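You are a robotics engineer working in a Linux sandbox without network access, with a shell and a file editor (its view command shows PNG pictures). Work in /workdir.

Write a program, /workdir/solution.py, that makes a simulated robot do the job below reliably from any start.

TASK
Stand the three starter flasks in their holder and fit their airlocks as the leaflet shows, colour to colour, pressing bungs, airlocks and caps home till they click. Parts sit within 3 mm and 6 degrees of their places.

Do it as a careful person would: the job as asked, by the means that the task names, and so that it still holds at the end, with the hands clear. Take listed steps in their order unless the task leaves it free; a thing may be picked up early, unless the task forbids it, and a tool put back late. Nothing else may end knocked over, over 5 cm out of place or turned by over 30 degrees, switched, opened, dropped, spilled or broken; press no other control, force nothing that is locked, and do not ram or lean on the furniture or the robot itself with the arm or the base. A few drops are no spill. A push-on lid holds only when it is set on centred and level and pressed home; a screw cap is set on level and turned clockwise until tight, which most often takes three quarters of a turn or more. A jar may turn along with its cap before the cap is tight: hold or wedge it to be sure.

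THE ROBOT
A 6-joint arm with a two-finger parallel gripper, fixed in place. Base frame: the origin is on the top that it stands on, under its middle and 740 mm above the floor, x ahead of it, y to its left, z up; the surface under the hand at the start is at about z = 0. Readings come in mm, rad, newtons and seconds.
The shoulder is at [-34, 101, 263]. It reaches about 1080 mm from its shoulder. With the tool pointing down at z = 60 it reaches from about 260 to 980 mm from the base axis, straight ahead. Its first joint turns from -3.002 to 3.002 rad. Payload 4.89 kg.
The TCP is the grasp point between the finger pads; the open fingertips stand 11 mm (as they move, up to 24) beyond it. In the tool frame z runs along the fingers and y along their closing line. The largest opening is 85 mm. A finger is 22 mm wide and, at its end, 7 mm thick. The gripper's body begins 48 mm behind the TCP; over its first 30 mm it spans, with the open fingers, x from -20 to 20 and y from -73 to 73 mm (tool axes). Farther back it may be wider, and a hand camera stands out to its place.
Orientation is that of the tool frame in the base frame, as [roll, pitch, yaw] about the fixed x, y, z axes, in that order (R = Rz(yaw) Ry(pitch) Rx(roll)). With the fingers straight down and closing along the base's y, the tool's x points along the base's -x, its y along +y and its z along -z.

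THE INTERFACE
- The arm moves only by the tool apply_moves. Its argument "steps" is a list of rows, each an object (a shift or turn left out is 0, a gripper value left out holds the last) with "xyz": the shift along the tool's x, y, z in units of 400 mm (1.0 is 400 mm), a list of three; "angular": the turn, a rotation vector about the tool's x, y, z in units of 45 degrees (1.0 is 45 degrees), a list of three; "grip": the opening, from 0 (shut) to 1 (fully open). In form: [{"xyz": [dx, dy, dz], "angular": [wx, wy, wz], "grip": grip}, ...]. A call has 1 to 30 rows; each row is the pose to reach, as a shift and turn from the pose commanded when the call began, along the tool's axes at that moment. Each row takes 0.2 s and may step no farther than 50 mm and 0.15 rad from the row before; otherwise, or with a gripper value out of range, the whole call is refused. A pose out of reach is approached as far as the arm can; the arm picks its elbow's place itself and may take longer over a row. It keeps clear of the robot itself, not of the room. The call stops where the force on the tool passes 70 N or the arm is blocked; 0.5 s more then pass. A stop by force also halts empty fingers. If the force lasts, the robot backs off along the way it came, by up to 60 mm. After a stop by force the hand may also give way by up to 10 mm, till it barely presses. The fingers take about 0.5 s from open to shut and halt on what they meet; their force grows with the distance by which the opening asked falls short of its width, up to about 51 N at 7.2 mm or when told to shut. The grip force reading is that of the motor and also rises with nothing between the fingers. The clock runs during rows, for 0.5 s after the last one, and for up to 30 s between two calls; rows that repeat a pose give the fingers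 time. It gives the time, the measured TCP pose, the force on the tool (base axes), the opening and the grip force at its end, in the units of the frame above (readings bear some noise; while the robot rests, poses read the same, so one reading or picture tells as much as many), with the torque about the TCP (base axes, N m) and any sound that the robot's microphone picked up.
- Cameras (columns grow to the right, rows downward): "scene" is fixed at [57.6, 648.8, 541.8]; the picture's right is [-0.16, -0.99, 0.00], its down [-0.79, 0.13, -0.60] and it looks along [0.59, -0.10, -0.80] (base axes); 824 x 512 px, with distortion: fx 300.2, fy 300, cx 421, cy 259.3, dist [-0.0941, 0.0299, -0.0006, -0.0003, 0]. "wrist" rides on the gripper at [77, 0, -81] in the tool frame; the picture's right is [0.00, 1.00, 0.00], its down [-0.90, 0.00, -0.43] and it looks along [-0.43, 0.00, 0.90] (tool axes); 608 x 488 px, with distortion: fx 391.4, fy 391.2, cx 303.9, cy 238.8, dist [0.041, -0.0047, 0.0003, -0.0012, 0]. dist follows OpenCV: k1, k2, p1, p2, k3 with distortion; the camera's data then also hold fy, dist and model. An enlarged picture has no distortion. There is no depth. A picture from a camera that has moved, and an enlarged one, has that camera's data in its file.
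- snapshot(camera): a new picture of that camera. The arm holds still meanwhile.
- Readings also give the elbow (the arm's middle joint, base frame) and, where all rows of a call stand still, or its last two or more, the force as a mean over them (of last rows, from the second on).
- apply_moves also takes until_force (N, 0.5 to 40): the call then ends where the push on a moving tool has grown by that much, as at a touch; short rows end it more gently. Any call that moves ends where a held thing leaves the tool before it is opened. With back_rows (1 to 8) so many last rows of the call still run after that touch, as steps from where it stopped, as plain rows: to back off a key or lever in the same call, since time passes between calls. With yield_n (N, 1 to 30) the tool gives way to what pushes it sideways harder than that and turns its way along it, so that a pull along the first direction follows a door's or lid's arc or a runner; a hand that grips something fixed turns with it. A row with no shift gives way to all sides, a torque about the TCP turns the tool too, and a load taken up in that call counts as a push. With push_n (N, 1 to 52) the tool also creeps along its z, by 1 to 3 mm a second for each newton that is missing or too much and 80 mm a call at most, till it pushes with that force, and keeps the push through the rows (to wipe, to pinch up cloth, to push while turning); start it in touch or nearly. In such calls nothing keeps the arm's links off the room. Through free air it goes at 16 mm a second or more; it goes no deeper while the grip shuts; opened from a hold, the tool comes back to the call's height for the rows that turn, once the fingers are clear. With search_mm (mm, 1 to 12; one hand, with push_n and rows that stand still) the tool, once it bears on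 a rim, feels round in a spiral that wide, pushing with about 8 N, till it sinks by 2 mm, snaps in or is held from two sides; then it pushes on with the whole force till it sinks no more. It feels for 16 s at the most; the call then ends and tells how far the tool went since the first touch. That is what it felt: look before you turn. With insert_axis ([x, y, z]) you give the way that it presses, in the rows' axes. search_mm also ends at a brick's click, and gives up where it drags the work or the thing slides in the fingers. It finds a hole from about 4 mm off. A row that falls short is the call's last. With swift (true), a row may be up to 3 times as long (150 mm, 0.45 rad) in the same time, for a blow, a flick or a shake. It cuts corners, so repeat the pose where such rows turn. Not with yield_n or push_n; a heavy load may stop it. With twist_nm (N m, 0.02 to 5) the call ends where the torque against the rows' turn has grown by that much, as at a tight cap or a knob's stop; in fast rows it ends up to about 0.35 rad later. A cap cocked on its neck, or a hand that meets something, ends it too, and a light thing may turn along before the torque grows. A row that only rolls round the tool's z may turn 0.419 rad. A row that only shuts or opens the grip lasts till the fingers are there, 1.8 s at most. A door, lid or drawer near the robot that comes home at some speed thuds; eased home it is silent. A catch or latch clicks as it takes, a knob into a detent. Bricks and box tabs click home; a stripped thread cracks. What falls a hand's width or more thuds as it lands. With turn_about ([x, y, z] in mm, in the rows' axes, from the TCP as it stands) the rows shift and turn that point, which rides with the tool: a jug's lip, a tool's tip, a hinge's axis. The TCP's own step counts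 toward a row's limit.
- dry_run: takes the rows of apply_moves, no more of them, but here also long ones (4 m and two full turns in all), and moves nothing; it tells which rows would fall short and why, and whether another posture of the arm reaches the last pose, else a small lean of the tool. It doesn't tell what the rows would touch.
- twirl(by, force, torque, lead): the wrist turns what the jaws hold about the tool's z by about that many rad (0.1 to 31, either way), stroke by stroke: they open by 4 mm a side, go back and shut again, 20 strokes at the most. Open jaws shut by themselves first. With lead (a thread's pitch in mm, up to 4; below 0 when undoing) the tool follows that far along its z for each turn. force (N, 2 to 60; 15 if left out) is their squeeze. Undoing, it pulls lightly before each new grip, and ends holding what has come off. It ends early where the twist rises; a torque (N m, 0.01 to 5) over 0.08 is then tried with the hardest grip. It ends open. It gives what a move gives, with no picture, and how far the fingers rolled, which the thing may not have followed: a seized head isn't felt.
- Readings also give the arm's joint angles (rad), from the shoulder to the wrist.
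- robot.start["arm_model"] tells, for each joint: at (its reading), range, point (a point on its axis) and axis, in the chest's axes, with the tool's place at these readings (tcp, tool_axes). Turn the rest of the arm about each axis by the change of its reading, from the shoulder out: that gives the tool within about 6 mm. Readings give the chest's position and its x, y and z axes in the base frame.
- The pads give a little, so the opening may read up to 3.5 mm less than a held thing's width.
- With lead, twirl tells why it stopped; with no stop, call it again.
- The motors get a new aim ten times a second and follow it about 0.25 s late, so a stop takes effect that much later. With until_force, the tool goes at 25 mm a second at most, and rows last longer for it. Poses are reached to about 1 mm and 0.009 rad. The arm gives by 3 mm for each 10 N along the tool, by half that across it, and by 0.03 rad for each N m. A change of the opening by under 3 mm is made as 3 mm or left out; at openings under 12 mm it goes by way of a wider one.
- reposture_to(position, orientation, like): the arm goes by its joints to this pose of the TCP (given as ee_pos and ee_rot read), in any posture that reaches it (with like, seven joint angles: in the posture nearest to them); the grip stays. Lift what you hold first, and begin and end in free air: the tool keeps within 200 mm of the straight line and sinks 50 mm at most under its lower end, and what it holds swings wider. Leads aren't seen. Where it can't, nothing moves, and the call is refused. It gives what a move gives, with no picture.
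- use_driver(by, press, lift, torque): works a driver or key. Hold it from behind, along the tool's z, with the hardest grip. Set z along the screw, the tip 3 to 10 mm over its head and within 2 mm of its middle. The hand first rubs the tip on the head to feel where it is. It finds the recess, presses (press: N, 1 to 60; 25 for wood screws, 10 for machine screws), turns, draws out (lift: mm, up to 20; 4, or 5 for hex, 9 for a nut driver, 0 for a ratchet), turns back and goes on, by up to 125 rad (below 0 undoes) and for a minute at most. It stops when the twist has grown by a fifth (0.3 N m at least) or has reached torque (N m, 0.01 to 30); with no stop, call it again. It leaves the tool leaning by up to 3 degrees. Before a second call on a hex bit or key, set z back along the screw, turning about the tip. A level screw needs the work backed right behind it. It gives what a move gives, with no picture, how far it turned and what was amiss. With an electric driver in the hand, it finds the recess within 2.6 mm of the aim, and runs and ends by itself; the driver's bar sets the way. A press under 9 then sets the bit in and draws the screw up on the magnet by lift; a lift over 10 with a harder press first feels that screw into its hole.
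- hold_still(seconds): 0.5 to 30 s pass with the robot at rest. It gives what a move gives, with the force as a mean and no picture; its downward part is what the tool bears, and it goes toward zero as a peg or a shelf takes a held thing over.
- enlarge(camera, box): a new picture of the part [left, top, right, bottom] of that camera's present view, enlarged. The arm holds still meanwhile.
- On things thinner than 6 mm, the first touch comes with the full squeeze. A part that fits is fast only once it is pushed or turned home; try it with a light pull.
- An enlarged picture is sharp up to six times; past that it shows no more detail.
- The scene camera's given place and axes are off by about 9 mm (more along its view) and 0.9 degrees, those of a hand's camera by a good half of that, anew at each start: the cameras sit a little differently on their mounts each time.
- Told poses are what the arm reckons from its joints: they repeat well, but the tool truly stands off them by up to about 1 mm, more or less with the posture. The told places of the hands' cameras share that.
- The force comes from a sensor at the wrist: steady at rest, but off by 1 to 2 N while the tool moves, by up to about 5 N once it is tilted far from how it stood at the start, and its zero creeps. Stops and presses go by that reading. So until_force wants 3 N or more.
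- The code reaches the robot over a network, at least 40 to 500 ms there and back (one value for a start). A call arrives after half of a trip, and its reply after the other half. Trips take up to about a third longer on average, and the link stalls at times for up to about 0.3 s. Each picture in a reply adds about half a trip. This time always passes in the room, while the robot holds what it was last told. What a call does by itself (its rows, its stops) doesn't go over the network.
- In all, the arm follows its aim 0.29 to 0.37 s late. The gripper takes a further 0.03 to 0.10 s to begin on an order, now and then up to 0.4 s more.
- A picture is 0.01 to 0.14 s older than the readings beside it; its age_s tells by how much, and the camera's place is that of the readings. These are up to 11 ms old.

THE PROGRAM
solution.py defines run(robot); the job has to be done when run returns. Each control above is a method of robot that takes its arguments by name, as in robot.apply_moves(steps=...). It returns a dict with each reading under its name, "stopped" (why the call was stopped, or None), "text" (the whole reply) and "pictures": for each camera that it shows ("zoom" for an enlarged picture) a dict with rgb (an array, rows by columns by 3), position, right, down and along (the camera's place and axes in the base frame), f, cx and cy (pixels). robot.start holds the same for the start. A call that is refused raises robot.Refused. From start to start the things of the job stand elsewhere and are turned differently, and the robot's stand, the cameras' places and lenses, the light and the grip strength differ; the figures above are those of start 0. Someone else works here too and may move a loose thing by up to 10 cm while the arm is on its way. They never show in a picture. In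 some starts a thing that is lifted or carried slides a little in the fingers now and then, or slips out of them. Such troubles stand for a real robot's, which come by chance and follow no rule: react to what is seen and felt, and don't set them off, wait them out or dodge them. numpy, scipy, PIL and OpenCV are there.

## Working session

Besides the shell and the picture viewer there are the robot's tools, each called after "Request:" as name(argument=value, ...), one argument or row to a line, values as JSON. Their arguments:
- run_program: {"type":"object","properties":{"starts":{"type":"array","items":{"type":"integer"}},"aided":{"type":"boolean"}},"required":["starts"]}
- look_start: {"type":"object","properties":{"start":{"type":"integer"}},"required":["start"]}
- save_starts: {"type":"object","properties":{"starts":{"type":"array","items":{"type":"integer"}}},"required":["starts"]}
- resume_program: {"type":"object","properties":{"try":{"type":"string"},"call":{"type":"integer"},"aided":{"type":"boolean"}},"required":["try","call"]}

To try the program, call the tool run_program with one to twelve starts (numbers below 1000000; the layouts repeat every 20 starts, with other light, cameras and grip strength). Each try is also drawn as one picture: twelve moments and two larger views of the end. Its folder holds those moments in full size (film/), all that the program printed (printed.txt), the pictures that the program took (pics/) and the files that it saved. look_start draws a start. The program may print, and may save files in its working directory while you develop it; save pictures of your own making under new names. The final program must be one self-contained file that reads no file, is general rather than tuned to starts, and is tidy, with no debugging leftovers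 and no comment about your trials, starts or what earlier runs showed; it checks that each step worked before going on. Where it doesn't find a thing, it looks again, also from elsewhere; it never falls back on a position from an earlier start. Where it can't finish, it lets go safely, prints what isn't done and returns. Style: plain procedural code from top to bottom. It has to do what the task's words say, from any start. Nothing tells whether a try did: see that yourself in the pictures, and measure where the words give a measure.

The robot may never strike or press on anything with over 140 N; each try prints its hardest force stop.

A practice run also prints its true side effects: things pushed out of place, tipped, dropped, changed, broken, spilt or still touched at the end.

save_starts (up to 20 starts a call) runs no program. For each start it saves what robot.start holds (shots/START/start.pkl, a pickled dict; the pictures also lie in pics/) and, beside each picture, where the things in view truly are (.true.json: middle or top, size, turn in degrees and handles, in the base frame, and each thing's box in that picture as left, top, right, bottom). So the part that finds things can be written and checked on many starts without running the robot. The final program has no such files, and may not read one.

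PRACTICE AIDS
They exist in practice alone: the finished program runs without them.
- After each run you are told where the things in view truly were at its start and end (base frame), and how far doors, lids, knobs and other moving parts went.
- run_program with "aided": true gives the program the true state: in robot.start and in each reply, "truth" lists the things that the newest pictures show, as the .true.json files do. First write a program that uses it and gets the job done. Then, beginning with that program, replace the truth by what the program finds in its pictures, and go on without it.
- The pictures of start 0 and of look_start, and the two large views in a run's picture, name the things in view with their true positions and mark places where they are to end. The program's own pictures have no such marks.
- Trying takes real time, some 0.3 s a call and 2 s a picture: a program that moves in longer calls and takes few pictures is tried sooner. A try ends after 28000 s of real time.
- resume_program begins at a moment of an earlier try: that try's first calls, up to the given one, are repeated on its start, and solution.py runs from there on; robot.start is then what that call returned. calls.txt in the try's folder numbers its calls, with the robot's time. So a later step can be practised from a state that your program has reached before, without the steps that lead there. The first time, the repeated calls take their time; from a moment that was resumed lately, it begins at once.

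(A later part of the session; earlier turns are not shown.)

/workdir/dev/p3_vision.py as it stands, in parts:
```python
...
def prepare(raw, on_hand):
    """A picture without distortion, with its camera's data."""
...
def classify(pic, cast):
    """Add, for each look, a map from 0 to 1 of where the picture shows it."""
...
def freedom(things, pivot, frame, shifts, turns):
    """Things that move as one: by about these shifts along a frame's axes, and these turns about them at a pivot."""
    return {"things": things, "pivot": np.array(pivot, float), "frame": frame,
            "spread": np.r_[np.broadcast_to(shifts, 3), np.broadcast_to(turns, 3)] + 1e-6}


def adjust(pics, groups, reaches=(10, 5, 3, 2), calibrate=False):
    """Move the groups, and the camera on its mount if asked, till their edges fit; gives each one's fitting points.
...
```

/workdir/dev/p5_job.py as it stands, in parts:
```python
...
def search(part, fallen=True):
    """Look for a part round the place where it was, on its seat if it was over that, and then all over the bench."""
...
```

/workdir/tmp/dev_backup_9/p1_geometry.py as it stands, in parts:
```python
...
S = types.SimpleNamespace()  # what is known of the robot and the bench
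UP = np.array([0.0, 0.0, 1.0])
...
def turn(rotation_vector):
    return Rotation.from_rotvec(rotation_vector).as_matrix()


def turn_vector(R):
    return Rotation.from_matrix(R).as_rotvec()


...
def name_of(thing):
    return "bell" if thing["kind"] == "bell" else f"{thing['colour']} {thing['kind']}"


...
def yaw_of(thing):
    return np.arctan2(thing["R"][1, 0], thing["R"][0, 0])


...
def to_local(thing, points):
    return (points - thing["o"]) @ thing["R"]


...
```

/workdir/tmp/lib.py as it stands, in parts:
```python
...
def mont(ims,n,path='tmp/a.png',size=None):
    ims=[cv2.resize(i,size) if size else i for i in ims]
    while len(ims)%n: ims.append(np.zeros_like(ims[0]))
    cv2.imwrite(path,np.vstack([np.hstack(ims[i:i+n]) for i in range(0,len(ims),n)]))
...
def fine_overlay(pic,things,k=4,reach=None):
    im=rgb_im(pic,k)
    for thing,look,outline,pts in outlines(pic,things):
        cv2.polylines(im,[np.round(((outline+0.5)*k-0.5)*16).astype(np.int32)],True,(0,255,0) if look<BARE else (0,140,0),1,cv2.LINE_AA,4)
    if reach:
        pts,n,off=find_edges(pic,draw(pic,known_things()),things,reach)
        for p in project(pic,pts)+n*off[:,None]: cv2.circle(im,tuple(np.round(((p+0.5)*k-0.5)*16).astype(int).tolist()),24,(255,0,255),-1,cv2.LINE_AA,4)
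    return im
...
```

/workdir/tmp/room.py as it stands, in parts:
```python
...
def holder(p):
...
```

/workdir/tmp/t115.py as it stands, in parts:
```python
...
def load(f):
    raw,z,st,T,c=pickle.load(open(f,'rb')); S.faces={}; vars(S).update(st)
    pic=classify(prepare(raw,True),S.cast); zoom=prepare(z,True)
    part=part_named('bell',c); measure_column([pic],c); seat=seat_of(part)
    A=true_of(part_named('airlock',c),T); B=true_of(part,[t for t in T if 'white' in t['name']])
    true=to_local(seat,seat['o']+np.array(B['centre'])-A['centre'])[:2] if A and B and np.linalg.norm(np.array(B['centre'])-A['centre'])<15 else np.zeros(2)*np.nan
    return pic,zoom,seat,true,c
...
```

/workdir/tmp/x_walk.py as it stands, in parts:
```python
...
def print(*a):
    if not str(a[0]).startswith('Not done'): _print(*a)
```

View /workdir/runs/104_start2/pics/000_scene.png

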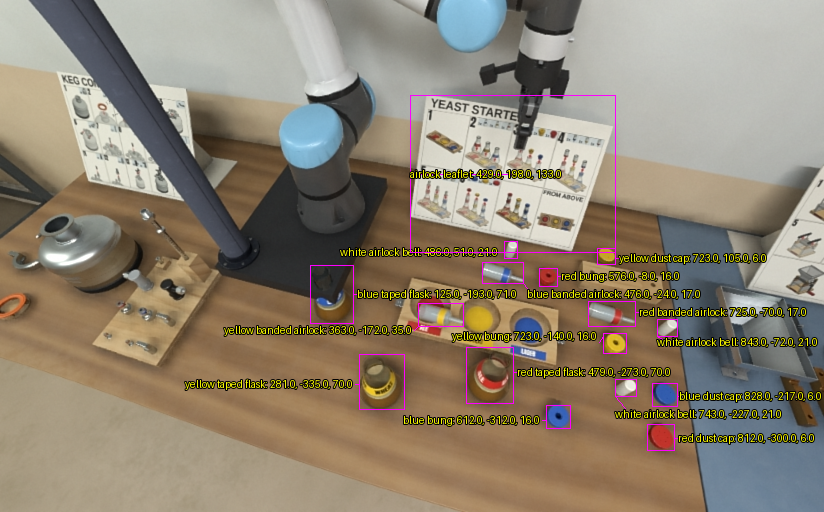

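```bash
cd /workdir && cat tmp/x_nudge.py; ls runs/036_start22 runs/037_start22 runs/038_start22; for r in 036 037 038; do echo == $r; tail -25 runs/${r}_start22/printed.txt | cut -c1-200; done
```

```text
def ring_offset(pic, seat, radii, h):
    grid = grid_of((-5, -5), (5.1, 5.1), 0, 0.2).reshape(-1, 1, 3)
    score = 0
    for r, hh in zip(radii, h):
        a, b = (sample(pic['rgb'][..., 2], project(pic, to_world(seat, grid + circle(r + s * 0.6, hh, 48)))) for s in (-1, 1))
        score = score + np.tanh(abs(a - b) / 12).mean(1)
    return grid[score.argmax(), 0] @ seat['R'].T

def top_look(part, tag):
    seat = seat_of(part)
    axis = axis_of(seat)
    pics = view(on_axis(seat, 42), 200, along=axis)
    measure_column(pics, part['colour'])
    seat = seat_of(part)
    off = ring_offset(pics[0], seat, (9, 11), (42, 40)) - ring_offset(pics[0], seat, (17.05,), (60,))
    t = true_of(part); a = true_of(part_named('airlock', part['colour']))
    say(1, tag, D.calls, 'true', t and a and np.array(t['centre']) - a['centre'] - 8 * axis, t and t['tilt'], 'seen', off)
    return off, t and t['yaw']

_given_up = given_up
def given_up(part):
    return part['colour'] != 'yellow' or part['kind'] == 'cap' or _given_up(part)

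def finish():
    pickle.dump(state(), open(f'log/c{D.calls:04d}.pkl', 'wb')); say(0, 'checkpoint', D.calls)
    experiment()

def experiment():
    part = part_named('bell', 'yellow')
    off, yaw = top_look(part, 'first')
    for trial, (d, lean, alpha) in enumerate([(d, lean, 0.2) for lean in (1.5, 2.5) for d in ((0, 1, 0), (0, -1, 0), (1, 0, 0), (-1, 0, 0))] * 2):
        seat = seat_of(part); axis = axis_of(seat); top = on_axis(seat, 42)
        tip = np.array([0, 15 + 5, fingertip(30)])
        push = dict(part, o=tip + 42 * UP, R=turn([0, np.pi, 0]), width=30)
        way = plan_reach(part, seat, push)
        p, R0 = hand_pose(seat, push, way['spin'])
        S.opening = 30
        d = R0 @ d
        m = np.cross(d, axis)
        sign = -1 if m @ off > 0 else 1
        m, alpha = m * sign, alpha * sign
        start = top - lean * d / 2 - m * abs(alpha) * 11 / 2
        travel(start + 46 * axis - R0 @ tip, R0)
        steer(start + 22 * axis - R0 @ tip, R0)
        rest = S.force
        if not steer(start + 1.5 * axis - R0 @ tip, R0, until_force=3):
            say(0, 'met', to_local(seat, S.p + S.R @ tip), S.force - rest)
        else:
            for k in range(10):
                slide(S.aim_p - 0.7 * axis)
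                if (S.force - rest) @ axis > 2: break
            a0 = S.p + S.R @ tip
            p0, Rr = S.aim_p, S.aim_R
            pivot = top + off + 11 * d
            slide(p0 + lean * d, step=0.8)
            a1, f1 = S.p + S.R @ tip, S.force - rest
            poses = [(pivot + turn(s * alpha * axis) @ (p0 + lean * d - pivot), turn(s * alpha * axis) @ Rr) for s in (0.25, 0.5, 0.75, 1, 1)]
            send(poses)
            a2, f2 = S.p + S.R @ tip, S.force - rest
            send([(S.aim_p + s * (-lean * d + 1.5 * axis), S.aim_R) for s in (0.33, 0.67, 1, 1)])
        slide(S.aim_p + 40 * axis)
        new, yaw2 = top_look(part, 'after')
        F = np.array([m, d, axis]).T
        say(0, trial, (d @ R0).round(0), lean, 'finger', (a1 - a0) @ F, (a2 - a0) @ F, 'F', f1 @ F, f2 @ F, 'bell', off @ F[:, :2], 'moved', (new - off) @ F[:, :2], 'yaw', yaw and yaw2 and (yaw2 - yaw) * sign)
        off, yaw = new, yaw2
runs/036_start22:
pics

runs/037_start22:
calls.txt
film.png
full.txt
log
printed.txt
solution.py

runs/038_start22:
calls.txt
film.png
full.txt
log
printed.txt
solution.py
== 036
== 037
    1 t3.3 n3  p [419.4 219.9 360.2] off [-0.3  0.   0.2] F [-0.3  0.  -1.1] T [0.01, -0.02, -0.02] w 85.1  
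    2 t5.9 n9  p [465.  -68.8 375. ] off [ 0.2 -0.3  0.3] F [-0.6  0.3  0. ] T [-0.03, -0.07, 0.05] w 85.1  
7.853981633974482 [ 125.  -197.4  139.2] [ 0.   0.5 -0.9] [ 1. -0.  0.]
    4 t14.5 n20  p [ 125.1 -232.2  199.6] off [ 0.1  0.2 -0.3] F [-0.1  0.3  0.5] T [-0.04, 0.02, -0.02] w 53.1  
    6 t15.9 n2  p [ 125.3 -212.   165.5] off [ 0.1 -0.  -0.2] F [0.2 0.2 0.7] T [-0.07, 0.04, -0.02] w 53.1  
    7 t17.9 n2 {'until_force': 8} p [ 125.4 -197.2  139.5] off [0.5 0.2 0. ] F [0.4 0.3 0.6] T [-0.04, 0.05, 0.02] w 53.1  
    8 t19.0 n1  p [ 124.9 -197.3  139.6] off [0.  0.1 0.1] F [2.7 0.2 1.5] T [-0.08, 0.65, 0.26] w 35.8  
    9 t20.1 n1 {'until_force': 10} p [ 124.9 -197.3  139.5] off [0. 0. 0.] F [-0.4  0.4  0.7] T [-0.15, -0.33, 0.17] w 35.8  stopped in row 1: the force on the tool changed by as much a
[{'name': 'blue taped flask', 'centre': [125.0, -193.0, 71.0], 'size': [85.0, 85.0, 140.0], 'yaw': 178.0, 'tilt': 0, 'foot_top_z': [1.0, 141.0]}]
    11 t21.4 n1  p [ 124.9 -197.3  139.3] off [ 0.   0.1 -0.2] F [ 2.7 -0.1  0.4] T [0.02, 0.79, 0.24] w 35.8  
    12 t22.6 n1 {'until_force': 10} p [ 124.9 -197.5  139.2] off [0. 0. 0.] F [-2.5  0.8  0.7] T [0.0, -0.77, -0.2] w 35.8  stopped in row 1: the force on the tool changed by as much a
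[{'name': 'blue taped flask', 'centre': [125.0, -193.0, 71.0], 'size': [85.0, 85.0, 140.0], 'yaw': 178.0, 'tilt': 0, 'foot_top_z': [1.0, 141.0]}]
    14 t23.9 n1  p [ 124.9 -197.4  139.1] off [ 0.  -0.  -0.4] F [ 2.4 -0.5  0.6] T [-0.02, 0.85, 0.06] w 35.8  
    15 t24.9 n2 {'until_force': 10} p [ 124.9 -197.4  139.2] off [0. 0. 0.] F [-3.   0.3  0.5] T [-0.08, -0.83, -0.1] w 35.8  stopped in row 1: the force on the tool changed by as much a
[{'name': 'blue taped flask', 'centre': [125.0, -193.0, 71.0], 'size': [85.0, 85.0, 140.0], 'yaw': 178.0, 'tilt': 0, 'foot_top_z': [1.0, 141.0]}]
    17 t26.2 n1  p [ 124.9 -197.4  139.2] off [ 0.  -0.  -0.3] F [ 2.2 -0.7  0.8] T [-0.02, 0.82, 0.07] w 35.8  
    18 t27.4 n1  p [ 124.9 -197.4  140.2] off [ 0.  -0.   0.7] F [-0.1  0.2  0.5] T [-0.03, -0.01, -0.03] w 53.1  
    19 t28.7 n3  p [ 125.  -231.9  200.6] off [0.1 0.5 0.5] F [-0.1  0.4  0.2] T [-0.03, -0.01, -0.04] w 53.1  
== 038
7.853981633974482 [ 125.  -197.4  139.2] [ 0.   0.5 -0.9] [ 1. -0.  0.]
    4 t14.6 n20  p [ 125.2 -232.1  199.7] off [ 0.2  0.3 -0.2] F [0.  0.2 0.3] T [-0.02, 0.01, -0.02] w 53.1  
    6 t16.0 n2  p [ 126.3 -212.6  165.4] off [ 0.9 -0.6 -0.2] F [0.  0.4 0.7] T [-0.09, 0.0, -0.04] w 53.1  
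    7 t17.9 n2 {'until_force': 8} p [ 124.5 -197.   139.2] off [ 0.4 -0.2 -0.3] F [0.4 0.2 0.8] T [-0.06, 0.05, 0.02] w 53.1  
    8 t19.3 n1  p [ 125.  -197.2  139.4] off [ 0.9 -0.4 -0.1] F [-0.3 -2.8  0.4] T [-0.02, -0.33, -0.2] w 35.8  
    9 t20.2 n1  p [ 125.  -197.2  139.5] off [ 0.9 -0.4 -2. ] F [-0.6 -1.9 -6.4] T [-0.13, -0.35, 0.15] w 35.8  
    10 t21.2 n1  p [ 124.9 -197.   139.8] off [ 0.8 -0.2 -3.7] F [  1.9  -3.9 -13.7] T [-0.09, 0.59, 0.19] w 35.8  
    11 t22.1 n1  p [ 124.9 -197.   139.9] off [ 0.8 -0.2 -5.6] F [ -0.7  -4.7 -17.1] T [-0.13, -0.21, -0.1] w 35.8  
    12 t23.1 n1  p [ 124.9 -196.9  140.1] off [ 0.8 -0.1 -7.4] F [ -1.   -7.4 -26.2] T [-0.18, -0.16, 0.15] w 35.8  
[{'name': 'blue taped flask', 'centre': [125.0, -193.0, 71.0], 'size': [85.0, 85.0, 140.0], 'yaw': 178.0, 'tilt': 0, 'foot_top_z': [1.0, 141.0]}]
    14 t24.3 n1  p [ 124.9 -197.   140.1] off [ 0.8 -0.2  0.6] F [-0.3  1.5  5.1] T [-0.05, -0.26, -0.16] w 35.8  
    15 t25.3 n1  p [ 124.8 -197.1  139.9] off [0.7 1.2 0.4] F [3.  3.9 4.4] T [0.06, -0.33, 0.18] w 35.8  
    16 t26.2 n1  p [ 124.9 -197.2  139.6] off [0.8 2.6 0.1] F [5.5 7.3 6.8] T [0.05, 0.69, 0.24] w 35.8  
    17 t27.2 n1  p [ 124.9 -197.3  139.4] off [ 0.8  4.  -0.1] F [-1.2 12.3  3.8] T [0.14, -0.81, -0.11] w 35.8  
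    18 t28.1 n1  p [ 125.1 -197.5  139. ] off [ 1.   5.3 -0.5] F [ 2.7 14.8  4.4] T [0.29, 0.73, 0.29] w 35.8  
    19 t29.0 n1  p [ 125.1 -197.7  138.7] off [ 1.   6.6 -0.8] F [-3.4 20.9  6.3] T [0.34, -0.7, -0.1] w 35.8  
[{'name': 'blue taped flask', 'centre': [125.0, -193.0, 71.0], 'size': [85.0, 85.0, 140.0], 'yaw': 178.0, 'tilt': 0, 'foot_top_z': [1.0, 141.0]}]
    21 t30.3 n1  p [ 125.1 -197.4  138.6] off [ 1.  -0.6 -0.9] F [ 3.2 -2.4  0.6] T [0.01, 0.68, 0.22] w 35.8  
    22 t31.2 n1  p [ 125.1 -197.2  138.6] off [-0.5 -0.4 -0.9] F [-5.1 -2.8  0.7] T [-0.1, -0.79, -0.05] w 35.8  
    23 t32.2 n1  p [ 125.2 -197.2  138.6] off [-1.9 -0.4 -0.9] F [-5.   0.   2.4] T [0.07, 0.91, 0.09] w 35.8  
    24 t33.1 n1  p [ 125.3 -197.2  138.6] off [-3.3 -0.4 -0.9] F [-18.7   0.9   0.5] T [-0.4, -0.76, -0.08] w 35.8  
[{'name': 'blue taped flask', 'centre': [125.0, -193.0, 71.0], 'size': [85.0, 85.0, 140.0], 'yaw': 178.0, 'tilt': 0, 'foot_top_z': [1.0, 141.0]}]
    26 t34.4 n1  p [ 125.2 -197.1  138.6] off [ 1.1 -0.3 -0.9] F [ 0.3 -2.7  0.7] T [-0.18, -0.17, 0.35] w 35.8  
    27 t35.5 n1  p [ 124.8 -196.2  138.6] off [ 0.7  0.6 -0.9] F [0.1 0.2 0.6] T [-0.05, 0.03, -0.01] w 53.1  
    28 t36.9 n3  p [ 124.8 -231.4  199.7] off [ 0.7  0.4 -0.4] F [0.2 0.3 0.2] T [-0.05, 0.04, -0.02] w 53.1  tail: cannot open 'runs/036_start22/printed.txt' for reading: No such file or directory
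```

```bash
cd /workdir && cat > tmp/t123.py <<'EOF'
exec(open('/workdir/tmp/lib.py').read())
import glob,re,collections
by=collections.defaultdict(list)
for run in sorted(glob.glob('runs/*_start*')):
    n=int(run[5:8])
    if n<66 or not os.path.exists(run+'/full.txt'): continue
    fs=sorted(glob.glob(run+'/log/p*.pkl'))
    if not fs or 'END' not in open(run+'/full.txt').read(): continue
    raw,st,T=pickle.load(open(fs[-1],'rb'))
    by[int(run.split('start')[1])%20].append(np.r_[st['holder']['o'][:2],np.degrees(yaw_of(st['holder']))])
for k in sorted(by):
    v=np.array(by[k]); print(k,len(v),np.median(v,0),v.std(0))
EOF
python tmp/t123.py
```

```text
0 7 [191.61 490.17  90.06] [1.24 0.56 0.05]
1 7 [ 760.65 -257.32  179.95] [  0.67   0.64 125.94]
2 1 [ 440.99 -142.73    0.07] [0. 0. 0.]
3 6 [191.99 489.54  89.99] [1.1  0.74 0.1 ]
4 6 [ 759.85 -257.61  179.92] [  0.66   0.7  134.13]
5 5 [143.71 540.19  89.93] [0.46 0.7  0.05]
6 5 [142.96 539.91  89.98] [0.41 0.16 0.05]
7 7 [143.52 539.65  90.  ] [0.44 0.55 0.03]
8 6 [243.48 540.01  89.92] [0.92 0.82 0.06]
9 4 [ 859.35 -256.58 -179.94] [  0.61   0.6  155.86]
10 4 [142.88 540.42  89.98] [0.52 0.62 0.04]
11 5 [243.01 540.18  89.97] [0.46 0.55 0.07]
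12 5 [ 257.25 -340.14  -90.05] [0.3  0.54 0.02]
13 5 [ 490.36 -192.04   -0.08] [0.49 0.43 0.11]
14 7 [143.64 539.75  89.98] [0.48 0.44 0.04]
15 6 [242.54 540.17  89.96] [1.01 0.54 0.07]
16 4 [192.7  540.05  89.95] [0.36 0.61 0.04]
17 4 [143.35 539.94  89.95] [0.18 0.23 0.06]
18 5 [142.59 489.61  89.95] [0.4  0.13 0.05]
19 4 [193.23 539.76  89.97] [0.58 0.41 0.03]
```

```bash
cd /workdir && cat > tmp/t124.py <<'EOF'
exec(open('/workdir/tmp/lib.py').read())
import glob,re,collections
def true_holder(H):
    yaw=np.round(yaw_of(H)/(np.pi/2))*np.pi/2; R=turn(yaw*UP); off=R@(-10,7.25,0)
    return dict(H,R=R,o=np.round((H['o']-off)/50)*50+off)
if __name__=='__main__':
  rows=[]
  for run in sorted(glob.glob('runs/*_start*')):
    n=int(run[5:8])
    if n<66 or not os.path.exists(run+'/full.txt'): continue
    fs=sorted(glob.glob(run+'/log/p*.pkl'))
    if not fs or not re.search(r'^survey',open(run+'/full.txt').read(),re.M): continue
    raw,st,T=pickle.load(open(fs[-1],'rb'))
    H=true_holder(st['holder']); e=to_local(H,st['holder']['o'])[:2]
    rows.append((run[5:],int(run.split('start')[1])%20,e,np.degrees(turn_vector(st['holder']['R']@H['R'].T))[2]))
  E=np.array([r[2] for r in rows]); print(len(E),E.mean(0),E.std(0))
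  for r in sorted(rows,key=lambda r:-np.linalg.norm(r[2]))[:25]: print(r)
  pickle.dump(rows,open('tmp/t124.pkl','wb'))
EOF
python tmp/t124.py
```

```text
139 [0.15 0.03] [1.39 1.41]
('087_start1044', 4, array([9.74, 3.63]), np.float64(-0.21818859229671536))
('087_start1021', 1, array([0.53, 8.09]), np.float64(0.06350384123132806))
('087_start1043', 3, array([ 5.51, -5.75]), np.float64(-0.11377022694356302))
('087_start1019', 19, array([-6.66,  0.46]), np.float64(0.42592166769049106))
('087_start1024', 4, array([ 4.41, -4.26]), np.float64(0.14713569748816027))
('087_start1033', 13, array([2.99, 4.11]), np.float64(-0.1598225500160181))
('087_start1030', 10, array([2.82, 3.88]), np.float64(0.031694648640767105))
('087_start1031', 11, array([-1.69, -2.98]), np.float64(-0.26147792436103384))
('072_start1007', 7, array([-1.71, -2.78]), np.float64(-0.5345803599181325))
('087_start1029', 9, array([-1.51,  2.81]), np.float64(-0.2139043412262854))
('103_start1100', 0, array([1.29, 2.35]), np.float64(0.11890301444191582))
('103_start1095', 15, array([0.73, 2.57]), np.float64(0.09268364331964621))
('070_start148', 8, array([-1.39, -2.26]), np.float64(-0.1287952540072246))
('086_start1043', 3, array([-0.4 ,  2.51]), np.float64(-0.13408789625390558))
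('068_start148', 8, array([-1.49, -2.04]), np.float64(-0.14459377909517748))
('068_start140', 0, array([1.  , 2.21]), np.float64(0.08586051652381733))
('070_start140', 0, array([0.93, 2.23]), np.float64(0.08322424521278278))
('087_start1014', 14, array([ 2.04, -0.43]), np.float64(0.268735734014617))
('089_start1069', 9, array([ 1.69, -1.17]), np.float64(0.006709092020522456))
('099_start1074', 14, array([ 1.77, -0.02]), np.float64(0.12651934300887444))
('088_start1052', 12, array([1.44, 0.7 ]), np.float64(-0.00431440420545753))
('068_start147', 7, array([ 0.96, -1.26]), np.float64(0.021548008875776146))
('070_start143', 3, array([-0.52,  1.48]), np.float64(0.02547504558904699))
('089_start1061', 1, array([-0.77, -1.27]), np.float64(0.04853189912416874))
('068_start143', 3, array([-0.53,  1.38]), np.float64(-0.013836992754463364))
```

```bash
cd /workdir && cat > tmp/t125.py <<'EOF'
exec(open('/workdir/tmp/lib.py').read())
import glob
exec(open('/workdir/tmp/t124.py').read().split("if __name__")[0].split('\n',1)[1])
run=sys.argv[1]
fs=sorted(glob.glob(f'runs/{run}/log/p*.pkl'))
final=pickle.load(open(sorted(glob.glob(f'runs/{run}/log/c*.pkl'))[0],'rb'))
ims=[]
for f in fs[:9]:
    raw,st,T=pickle.load(open(f,'rb'))
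    S.faces={}; vars(S).update(st)
    pic=prepare(raw,True); vars(S).update(final); classify(pic,S.cast)
    print(f, pic['place'])
    ims.append(pic)
mont([fine_overlay(p,[S.holder],2,3) for p in ims[7:9]],1)
EOF
python tmp/t125.py 103_start1100
```

```text
runs/103_start1100/log/p0004.pkl [224.  477.5 478.2]
runs/103_start1100/log/p0006.pkl [308.2 505.2 478.2]
runs/103_start1100/log/p0008.pkl [327.6 285.9 478.9]
runs/103_start1100/log/p0010.pkl [ 97.1 506.8 478.6]
runs/103_start1100/log/p0012.pkl [ 46.2 354.9 465.2]
runs/103_start1100/log/p0014.pkl [  5.9 764.4 477.4]
runs/103_start1100/log/p0016.pkl [296.  791.9 478.6]
runs/103_start1100/log/p0018.pkl [197.5 683.6 281.4]
runs/103_start1100/log/p0020.pkl [363.1 587.5 281.9]
```

View /workdir/tmp/a.png

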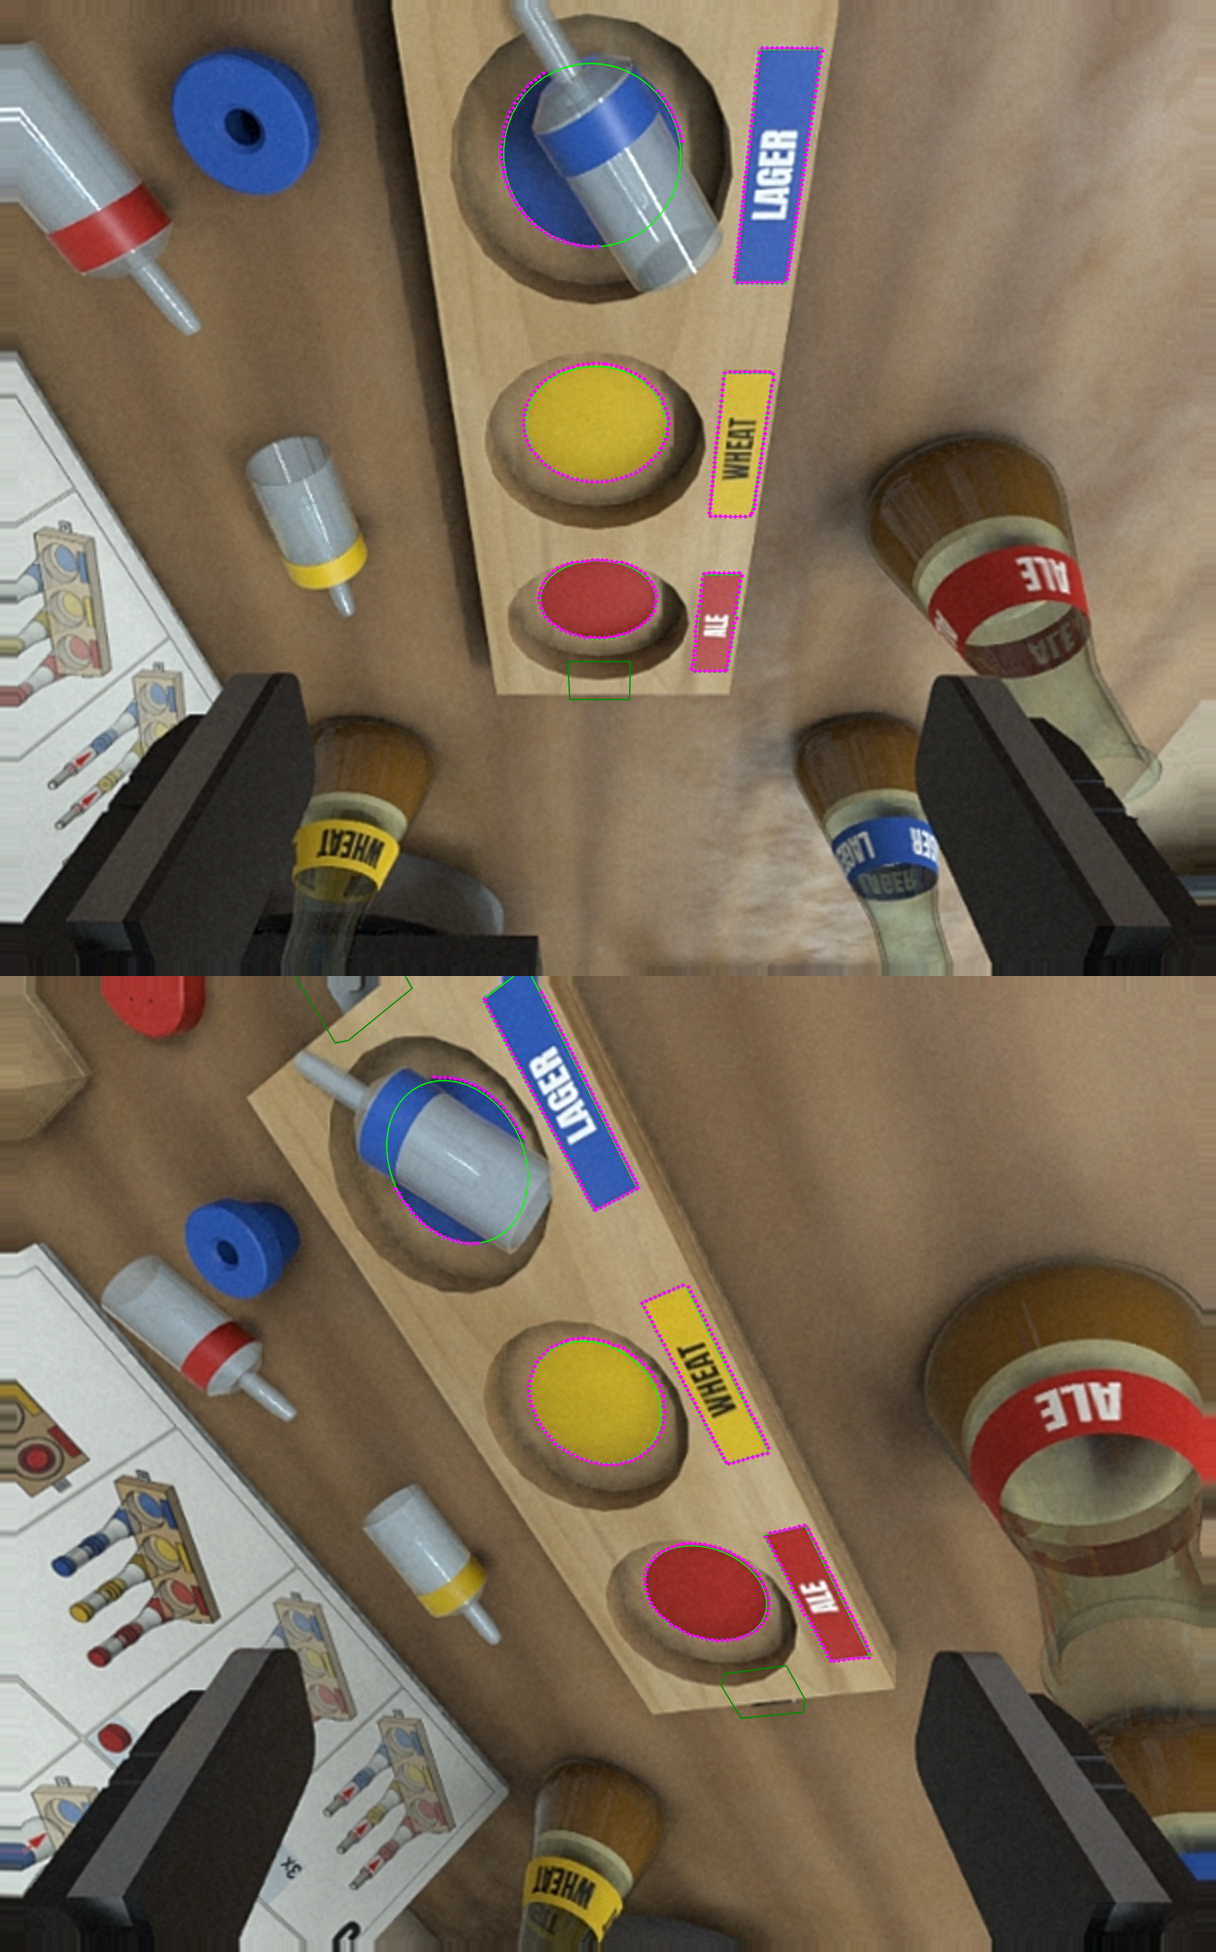

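```bash
cd /workdir && cat > tmp/t126.py <<'EOF'
exec(open('/workdir/tmp/lib.py').read())
import glob,re
rows=pickle.load(open('tmp/t124.pkl','rb'))
out=[]
for run,lay,e,yaw in rows:
    if run[:3] in ('087','072'): continue
    txt=open(f'runs/{run}/full.txt').read()
    m=re.search(r'== \w+ .*? call (\d+)',txt)
    if not m: continue
    first=int(m[1])
    A=[]
    for f in sorted(glob.glob(f'runs/{run}/log/p*.pkl')):
        if int(f[-8:-4])>first: break
        raw=pickle.load(open(f,'rb'))[0]
        A.append(raw['right'][0]+1j*raw['right'][1])
    A=np.array(A[:9]); A/=abs(A)
    errs=np.array([x.split() for x in re.findall(r'look \d+: moved 0 \[.*? err \[(.*?)\]',txt)],float)
    n=np.linalg.norm(errs[:,:2],axis=1); n=n[n<6]
    out.append((np.linalg.norm(e),run,lay,1-abs(A.mean())**2,np.sqrt((n**2).mean())))
for o in sorted(out)[::-1][:22]: print('%.2f %s lay %d spread %.2f look rms %.2f'%o)
O=np.array([(o[0],o[3],o[4]) for o in out])
for lo,hi in ((0,.1),(.1,.2),(.2,.4),(.4,.6),(.6,1)):
    s=O[(O[:,1]>=lo)&(O[:,1]<hi)]; print(lo,hi,len(s),np.sqrt((s**2).mean(0)))
EOF
python tmp/t126.py
```

```text
2.68 103_start1100 lay 0 spread 0.61 look rms 0.68
2.67 103_start1095 lay 15 spread 0.31 look rms 0.90
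2.66 070_start148 lay 8 spread 0.23 look rms 1.48
2.54 086_start1043 lay 3 spread 0.33 look rms 1.89
2.53 068_start148 lay 8 spread 0.23 look rms 1.57
2.43 068_start140 lay 0 spread 0.61 look rms 0.80
2.42 070_start140 lay 0 spread 0.61 look rms 0.66
2.06 089_start1069 lay 9 spread 0.34 look rms 1.93
1.77 099_start1074 lay 14 spread 0.36 look rms 1.35
1.60 088_start1052 lay 12 spread 0.76 look rms 1.19
1.59 068_start147 lay 7 spread 0.22 look rms 1.37
1.57 070_start143 lay 3 spread 0.61 look rms 0.94
1.48 089_start1061 lay 1 spread 0.22 look rms 1.43
1.48 068_start143 lay 3 spread 0.61 look rms 0.83
1.46 088_start1054 lay 14 spread 0.08 look rms 2.23
1.45 089_start1065 lay 5 spread 0.27 look rms 0.94
1.41 102_start1085 lay 5 spread 0.27 look rms 0.52
1.39 099_start1080 lay 0 spread 0.61 look rms 0.51
1.37 074_start1025 lay 5 spread 0.42 look rms 0.78
1.33 100_start1085 lay 5 spread 0.27 look rms 0.40
1.31 066_start54 lay 14 spread 0.08 look rms 1.12
1.26 066_start120 lay 0 spread 0.31 look rms 0.85
0 0.1 5 [1.02 0.07 1.4 ]
0.1 0.2 8 [0.79 0.16 1.04]
0.2 0.4 87 [1.01 0.28 1.03]
0.4 0.6 12 [0.93 0.47 0.94]
0.6 1 14 [1.52 0.68 0.88]
```

```bash
cd /workdir && cat > tmp/t127.py <<'EOF'
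exec(open('/workdir/tmp/lib.py').read())
import glob,re
rows=pickle.load(open('tmp/t124.pkl','rb'))
for L in map(int,sys.argv[1:]):
  for run,lay,e,yaw in rows:
    if lay!=L or run[:3] in ('087','072'): continue
    fs=sorted(glob.glob(f'runs/{run}/log/p*.pkl'))
    raw,st,T=pickle.load(open(fs[-1],'rb'))
    T0=pickle.load(open(fs[1],'rb'))[2]
    print(run,st['holder']['o'][:2],[ (t['name'][:3],t['centre'][:2]) for t in sorted(T,key=lambda t:t['name']) if 'flask' in t['name']], st['mount'][:3],np.degrees(st['mount'][3:]), [t['centre'] for t in T0 if 'leaflet' in t['name'] or 'holder' in t['name']])
  print()
EOF
python tmp/t127.py 0 15 8 3
```

```text
066_start120 [194.   489.85] [('blu', [193.0, 598.0]), ('red', [194.0, 381.0]), ('yel', [192.0, 494.0])] [ 5.34 -3.91  5.75] [-0.29  0.05 -0.69] []
068_start140 [190.54 491.  ] [('blu', [191.0, 599.0]), ('red', [192.0, 383.0]), ('yel', [190.0, 494.0])] [2.86 2.02 9.29] [ 0.26  0.08 -0.05] []
070_start140 [190.52 490.93] [('blu', [191.0, 598.0]), ('red', [191.0, 383.0]), ('yel', [189.0, 494.0])] [2.87 2.02 9.29] [ 0.26  0.08 -0.06] []
073_start1000 [191.61 490.11] [('blu', [192.0, 598.0]), ('red', [194.0, 383.0]), ('yel', [190.0, 494.0])] [-3.92  7.31 13.89] [ 0.47  0.43 -0.3 ] []
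086_start1040 [191.88 490.17] [('blu', [191.0, 598.0]), ('red', [193.0, 381.0]), ('yel', [190.0, 494.0])] [ 0.5  -2.73  5.66] [-0.3   0.1   0.26] []
089_start1060 [192.67 489.82] [('blu', [193.0, 598.0]), ('red', [193.0, 382.0]), ('yel', [191.0, 494.0])] [-1.49  0.26 -3.99] [ 0.17 -0.47  0.32] []
099_start1080 [191.49 490.59] [('blu', [191.0, 598.0]), ('red', [193.0, 383.0]), ('yel', [189.0, 494.0])] [-1.53 -0.4  -3.64] [-0.37 -0.15  0.22] []
103_start1100 [190.4  491.29] [('blu', [190.0, 599.0]), ('red', [193.0, 381.0]), ('yel', [190.0, 495.0])] [-1.26 -2.33  6.65] [ 0.62 -0.07 -0.22] []

066_start95 [243.39 539.08] [('blu', [243.0, 648.0]), ('red', [244.0, 431.0]), ('yel', [242.0, 544.0])] [ 5.83 -0.76 -6.83] [-0.03  0.13 -0.05] []
070_start155 [242.54 539.86] [('blu', [243.0, 648.0]), ('red', [244.0, 431.0]), ('yel', [241.0, 543.0])] [ 2.52  3.17 -0.14] [-0.39  0.42 -0.14] []
073_start1015 [242.78 540.36] [('blu', [242.0, 649.0]), ('red', [244.0, 434.0]), ('yel', [242.0, 544.0])] [-3.63  1.61  6.62] [ 0.24 -0.03 -0.06] []
074_start1035 [242.54 540.5 ] [('blu', [243.0, 648.0]), ('red', [243.0, 432.0]), ('yel', [241.0, 543.0])] [1.76 5.63 1.73] [-0.76  0.25 -0.23] []
088_start1055 [242.12 539.98] [('blu', [243.0, 648.0]), ('red', [244.0, 433.0]), ('yel', [241.0, 544.0])] [ 1.77  0.36 -3.07] [-0.3   0.18  0.29] []
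099_start1075 [243.13 539.72] [('blu', [243.0, 647.0]), ('red', [244.0, 431.0]), ('yel', [241.0, 544.0])] [-1.61 -1.51 -8.61] [0.   0.01 0.44] []
103_start1095 [240.18 540.73] [('blu', [240.0, 650.0]), ('red', [242.0, 435.0]), ('yel', [239.0, 545.0])] [4.83 0.35 3.49] [ 0.11 -0.61  0.49] []

066_start128 [243.5  539.82] [('blu', [243.0, 648.0]), ('red', [244.0, 431.0]), ('yel', [241.0, 544.0])] [-0.98 -6.35 -1.25] [ 0.01 -0.54 -0.31] []
068_start148 [244.79 538.51] [('blu', [243.0, 648.0]), ('red', [243.0, 431.0]), ('yel', [241.0, 543.0])] [-1.27  1.87 -1.17] [ 0.5  -0.22  0.5 ] []
070_start148 [245.01 538.61] [('blu', [243.0, 648.0]), ('red', [244.0, 432.0]), ('yel', [242.0, 544.0])] [-1.33  1.83 -1.13] [ 0.48 -0.2   0.48] []
074_start1028 [242.75 540.2 ] [('blu', [243.0, 648.0]), ('red', [243.0, 433.0]), ('yel', [242.0, 544.0])] [-1.55  1.11  3.61] [-0.17  0.3  -0.15] []
086_start1048 [242.62 540.62] [('blu', [242.0, 648.0]), ('red', [241.0, 432.0]), ('yel', [240.0, 544.0])] [ 0.73 -1.19 -0.29] [ 0.1   0.29 -0.16] []
089_start1068 [243.47 540.24] [('blu', [244.0, 648.0]), ('red', [244.0, 433.0]), ('yel', [241.0, 544.0])] [ 8.14  5.81 -5.93] [-0.53  0.15 -0.51] [[-80.0, 572.0, 133.0]]

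066_start123 [193.55 489.11] [('blu', [194.0, 598.0]), ('red', [194.0, 382.0]), ('yel', [191.0, 493.0])] [ 0.33 -0.42  1.06] [-0.13 -0.51 -0.44] [[-141.0, 490.0, 133.0]]
068_start143 [191.37 489.47] [('blu', [191.0, 598.0]), ('red', [193.0, 381.0]), ('yel', [189.0, 494.0])] [ 1.33 -2.66 -5.33] [-0.47 -0.35 -0.01] []
070_start143 [191.27 489.48] [('blu', [190.0, 598.0]), ('red', [193.0, 381.0]), ('yel', [189.0, 494.0])] [ 1.35 -2.6  -5.34] [-0.46 -0.37 -0.03] []
073_start1023 [192.69 490.76] [('blu', [193.0, 598.0]), ('red', [195.0, 384.0]), ('yel', [192.0, 494.0])] [-3.56 -2.76  8.65] [-0.08 -0.46  0.34] [[-141.0, 490.0, 133.0]]
086_start1043 [190.24 489.6 ] [('blu', [193.0, 598.0]), ('red', [195.0, 381.0]), ('yel', [192.0, 494.0])] [-6.69 -2.9   3.44] [ 0.17 -0.26  0.05] []
089_start1063 [192.6  491.09] [('blu', [191.0, 598.0]), ('red', [191.0, 382.0]), ('yel', [189.0, 494.0])] [ 1.24  1.62 -9.53] [0.23 0.41 0.14] []
099_start1083 [191.71 490.66] [('blu', [191.0, 599.0]), ('red', [192.0, 384.0]), ('yel', [190.0, 494.0])] [ 1.22  2.04 -2.13] [-0.06 -0.21  0.21] []
```

```bash
cd /workdir && cat > tmp/t128.py <<'EOF'
exec(open('/workdir/tmp/lib.py').read())
import glob,re
exec(open('/workdir/tmp/t124.py').read().split("if __name__")[0].split('\n',1)[1])
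for run in sys.argv[1:]:
    print(run)
    txt=open(f'runs/{run}/full.txt').read()
    first=int(re.search(r'== \w+ .*? call (\d+)',txt)[1])
    final=pickle.load(open(f'runs/{run}/log/c{first:04d}.pkl','rb'))
    for f in sorted(glob.glob(f'runs/{run}/log/p*.pkl'))[:34]:
        raw,st,T=pickle.load(open(f,'rb'))
        S.faces={}; vars(S).update(st)
        pic=prepare(raw,True)
        if int(f[-8:-4])<=first: vars(S).update(pickle.loads(pickle.dumps(final)))
        classify(pic,S.cast)
        H=true_holder(S.holder)
        n=adjust([pic],[freedom([S.holder],S.holder['o'],np.eye(3),(4,4,0),(0,0,0.002))],(6,3,2,2))[0]
        if n>60: print(' ',f[-8:-4],'cam',pic['place'].round(),'roll %4.0f'%np.degrees(np.arctan2(raw['right'][1],raw['right'][0])),'tilt %2.0f'%np.degrees(np.arccos(-raw['along'][2])),n,'err',to_local(H,S.holder['o'])[:2],st['held'] and name_of(st['held']))
EOF
python tmp/t128.py 103_start1100 103_start1095 070_start148 086_start1043
```

```text
103_start1100
  0004 cam [224. 478. 478.] roll   90 tilt  3 301 err [1.18 2.42] None
  0006 cam [308. 505. 478.] roll   90 tilt  9 333 err [0.66 2.5 ] None
  0008 cam [328. 286. 479.] roll  120 tilt  5 262 err [1.47 2.38] None
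  0010 cam [ 97. 507. 479.] roll   90 tilt  3 290 err [1.06 2.18] None
  0012 cam [ 46. 355. 465.] roll  120 tilt  9 158 err [1.29 2.33] None
  0014 cam [  6. 764. 477.] roll   60 tilt  3 92 err [1.23 2.82] None
  0016 cam [296. 792. 479.] roll   -0 tilt  7 162 err [1.36 2.57] None
  0018 cam [198. 684. 281.] roll   -0 tilt 40 443 err [1.78 2.57] None
  0020 cam [363. 588. 282.] roll  -30 tilt 39 452 err [1.4  1.72] None
  0023 cam [206. 548. 205.] roll -149 tilt 15 262 err [1.67 1.74] None
  0029 cam [329. 534. 180.] roll  148 tilt 11 99 err [1.06 1.88] blue airlock
  0034 cam [337. 550. 204.] roll  148 tilt 11 158 err [0.82 1.72] None
  0036 cam [282. 210. 286.] roll  113 tilt 26 100 err [0.79 2.83] None
  0042 cam [160. 527. 268.] roll  158 tilt 26 253 err [1.22 1.34] blue flask
  0053 cam [172. 523. 293.] roll  166 tilt 25 249 err [1.45 1.55] None
  0061 cam [ 71. 530. 216.] roll   75 tilt 59 243 err [1.17 3.6 ] yellow flask
  0073 cam [ 35. 539. 231.] roll   75 tilt 58 207 err [1.56 3.52] None
  0075 cam [309. 505. 287.] roll   37 tilt 25 264 err [0.73 2.59] None
  0082 cam [342. 468. 400.] roll   30 tilt 10 260 err [0.9  2.54] None
  0084 cam [475. 374. 311.] roll    0 tilt 22 268 err [0.49 2.59] None
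  0086 cam [316. 512. 286.] roll   30 tilt 25 272 err [0.84 2.55] None
  0093 cam [340. 469. 400.] roll   30 tilt 10 263 err [0.96 2.73] None
  0095 cam [474. 375. 311.] roll    0 tilt 22 223 err [0.83 2.51] None
  0097 cam [277. 462. 286.] roll   30 tilt 25 268 err [0.92 2.39] None
  0104 cam [302. 419. 399.] roll   30 tilt 10 238 err [0.76 2.71] None
  0106 cam [507. 395. 282.] roll  -30 tilt 37 182 err [1.   2.26] None
  0108 cam [316. 472. 286.] roll    0 tilt 25 280 err [1.09 2.92] None
  0114 cam [169. 457. 268.] roll   15 tilt 25 174 err [1.37 2.42] red flask
  0123 cam [174. 459. 293.] roll   12 tilt 25 188 err [1.27 2.05] None
  0131 cam [150. 666. 297.] roll   30 tilt 25 81 err [1.23 2.12] blue bung
  0140 cam [151. 666. 321.] roll   30 tilt 25 168 err [1.13 2.58] None
103_start1095
  0004 cam [282. 506. 479.] roll   90 tilt  5 302 err [0.86 4.47] None
  0006 cam [351. 555. 478.] roll   60 tilt  9 328 err [0.53 3.15] None
  0008 cam [371. 334. 479.] roll   90 tilt  7 260 err [0.43 2.82] None
  0010 cam [148. 298. 465.] roll  120 tilt  9 163 err [0.91 2.39] None
  0012 cam [168. 468. 465.] roll   90 tilt 12 294 err [0.32 2.43] None
  0014 cam [366. 724. 466.] roll   30 tilt 10 79 err [0.29 2.75] None
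  0016 cam [ 43. 808. 478.] roll   60 tilt  3 88 err [0.65 3.  ] None
  0018 cam [170. 660. 310.] roll   90 tilt 27 385 err [1.49 2.73] None
  0020 cam [336. 704. 282.] roll   -0 tilt 39 444 err [1.08 2.19] None
  0023 cam [258. 705. 199.] roll  -58 tilt 21 447 err [1.08 2.86] None
  0042 cam [128. 648. 220.] roll   90 tilt 56 182 err [0.66 2.91] blue flask
  0051 cam [ 92. 654. 235.] roll   87 tilt 55 233 err [1.32 3.78] None
  0053 cam [ 40. 458. 285.] roll   75 tilt 26 258 err [0.5  4.12] None
  0059 cam [155. 583. 263.] roll   68 tilt 30 198 err [0.83 2.9 ] yellow flask
  0071 cam [153. 580. 289.] roll   72 tilt 28 225 err [0.99 3.25] None
  0079 cam [169. 462. 268.] roll   68 tilt 25 108 err [0.91 2.39] red flask
  0088 cam [172. 465. 292.] roll   65 tilt 25 135 err [0.78 2.35] None
  0096 cam [163. 670. 296.] roll   75 tilt 26 93 err [0.83 2.73] blue bung
  0107 cam [163. 669. 319.] roll   75 tilt 26 107 err [0.79 2.95] None
  0115 cam [178. 595. 310.] roll   53 tilt 18 94 err [0.59 2.53] yellow bung
  0124 cam [189. 587. 333.] roll   53 tilt 18 192 err [0.62 2.77] None
  0132 cam [185. 487. 297.] roll   45 tilt 25 167 err [0.93 2.63] red bung
  0141 cam [186. 487. 321.] roll   45 tilt 25 165 err [0.73 2.89] None
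  0165 cam [256. 656. 413.] roll  150 tilt  3 201 err [1.41 3.07] None
070_start148
  0004 cam [233. 518. 478.] roll   60 tilt  5 327 err [-1.37 -1.52] None
  0006 cam [359. 554. 478.] roll   30 tilt  7 344 err [-0.96 -2.32] None
  0008 cam [380. 416. 466.] roll   30 tilt 19 143 err [-1.97 -1.91] None
  0010 cam [147. 553. 478.] roll   60 tilt  2 320 err [-1.56 -2.27] None
  0012 cam [ 98. 398. 465.] roll   90 tilt 12 118 err [-1.46 -2.57] None
  0014 cam [ 94. 738. 465.] roll   60 tilt  9 84 err [-1.34 -2.59] None
  0016 cam [358. 811. 478.] roll   -0 tilt  3 183 err [-1.61 -1.67] None
  0018 cam [343. 704. 282.] roll   -0 tilt 39 496 err [-1.11 -2.45] None
  0020 cam [152. 705. 282.] roll   60 tilt 39 416 err [-0.68 -2.16] None
  0022 cam [144. 263. 303.] roll  142 tilt 11 167 err [-1.16 -1.87] None
  0028 cam [196. 660. 287.] roll   75 tilt 11 164 err [-0.97 -2.53] blue flask
  0040 cam [216. 663. 309.] roll   65 tilt 11 250 err [-1.21 -1.76] None
  0042 cam [308. 548. 286.] roll   53 tilt 26 361 err [-1.29 -1.8 ] None
  0048 cam [160. 582. 264.] roll   67 tilt 30 182 err [-0.87 -2.3 ] yellow flask
  0060 cam [159. 578. 291.] roll   71 tilt 28 226 err [-0.82 -1.94] None
  0068 cam [178. 469. 268.] roll   60 tilt 26 116 err [-0.44 -2.63] red flask
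  0077 cam [181. 471. 293.] roll   57 tilt 25 143 err [-0.64 -2.56] None
  0095 cam [191. 701. 321.] roll   45 tilt 25 102 err [-1.26 -2.15] None
  0103 cam [197. 571. 324.] roll   67 tilt  6 72 err [-1.05 -1.94] yellow bung
  0112 cam [223. 561. 342.] roll   67 tilt  6 201 err [-1.23 -1.85] None
  0120 cam [169. 442. 298.] roll   82 tilt 25 97 err [-1.19 -2.08] red bung
  0130 cam [168. 442. 322.] roll   82 tilt 25 96 err [-0.92 -2.22] None
086_start1043
  0004 cam [182. 446. 479.] roll   60 tilt  5 307 err [0.17 2.39] None
  0006 cam [310. 508. 478.] roll   30 tilt  7 311 err [-0.6   2.36] None
  0008 cam [328. 370. 466.] roll   30 tilt 19 139 err [0.04 2.57] None
  0010 cam [ 97. 508. 478.] roll   60 tilt  2 300 err [-0.29  2.92] None
  0012 cam [-12. 371. 466.] roll   90 tilt 15 122 err [-0.67  2.79] None
  0016 cam [296. 794. 478.] roll   -0 tilt  7 147 err [-1.34  2.38] None
  0018 cam [198. 685. 283.] roll   -0 tilt 40 410 err [-0.56  2.69] None
  0020 cam [363. 590. 282.] roll  -30 tilt 39 433 err [-0.28  1.73] None
  0022 cam [183. 507. 185.] roll  175 tilt 29 220 err [0.27 1.7 ] None
  0041 cam [170. 605. 297.] roll   74 tilt  5 124 err [0.45 0.9 ] blue flask
  0053 cam [204. 594. 317.] roll   78 tilt  5 327 err [0.2  1.03] None
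  0055 cam [-34. 386. 286.] roll  105 tilt 25 177 err [-1.3  2.5] None
  0061 cam [101. 495. 265.] roll   97 tilt 29 263 err [0.08 2.04] yellow flask
  0073 cam [104. 485. 290.] roll  105 tilt 27 278 err [0.03 2.18] None
  0075 cam [244. 476. 285.] roll   90 tilt 25 383 err [-0.06  1.12] None
  0081 cam [114. 373. 268.] roll   97 tilt 25 74 err [-0.26  0.83] red flask
  0093 cam [116. 366. 294.] roll  103 tilt 25 102 err [0.02 1.33] None
  0101 cam [127. 558. 296.] roll  120 tilt 26 132 err [-0.21  1.52] blue bung
  0112 cam [126. 558. 320.] roll  119 tilt 26 150 err [-0.11  1.83] None
  0120 cam [108. 478. 299.] roll  112 tilt 27 134 err [-0.1   1.87] yellow bung
  0129 cam [106. 479. 322.] roll  112 tilt 27 147 err [-0.22  2.42] None
  0137 cam [118. 364. 298.] roll  105 tilt 25 112 err [-0.15  1.22] red bung
  0148 cam [120. 364. 324.] roll  105 tilt 24 110 err [-0.03  1.36] None
```

```bash
cd /workdir && ls -lt tmp/*.py | head -70 | awk '{print $6,$7,$8,$9}' | column -c 200; ls *.md tmp/*.md tmp/*.txt 2>/dev/null; cat tmp/x_yellow.py; grep -l -i "foot\|wedge\|pinch" tmp/t*.py
```

```text
tmp/lay.txt
tmp/o0.txt
tmp/o1.txt
tmp/o2.txt
tmp/reg.txt
tmp/w1.txt
tmp/w2.txt

_np = next_part
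def next_part():
    p = _np()
    return p if p is not None and p['kind'] == 'flask' and part_named('flask', 'yellow')['state'] != 'fitted' else None
tmp/t110.py
tmp/t112.py
tmp/t120.py
tmp/t57.pybash: column: command not found
```

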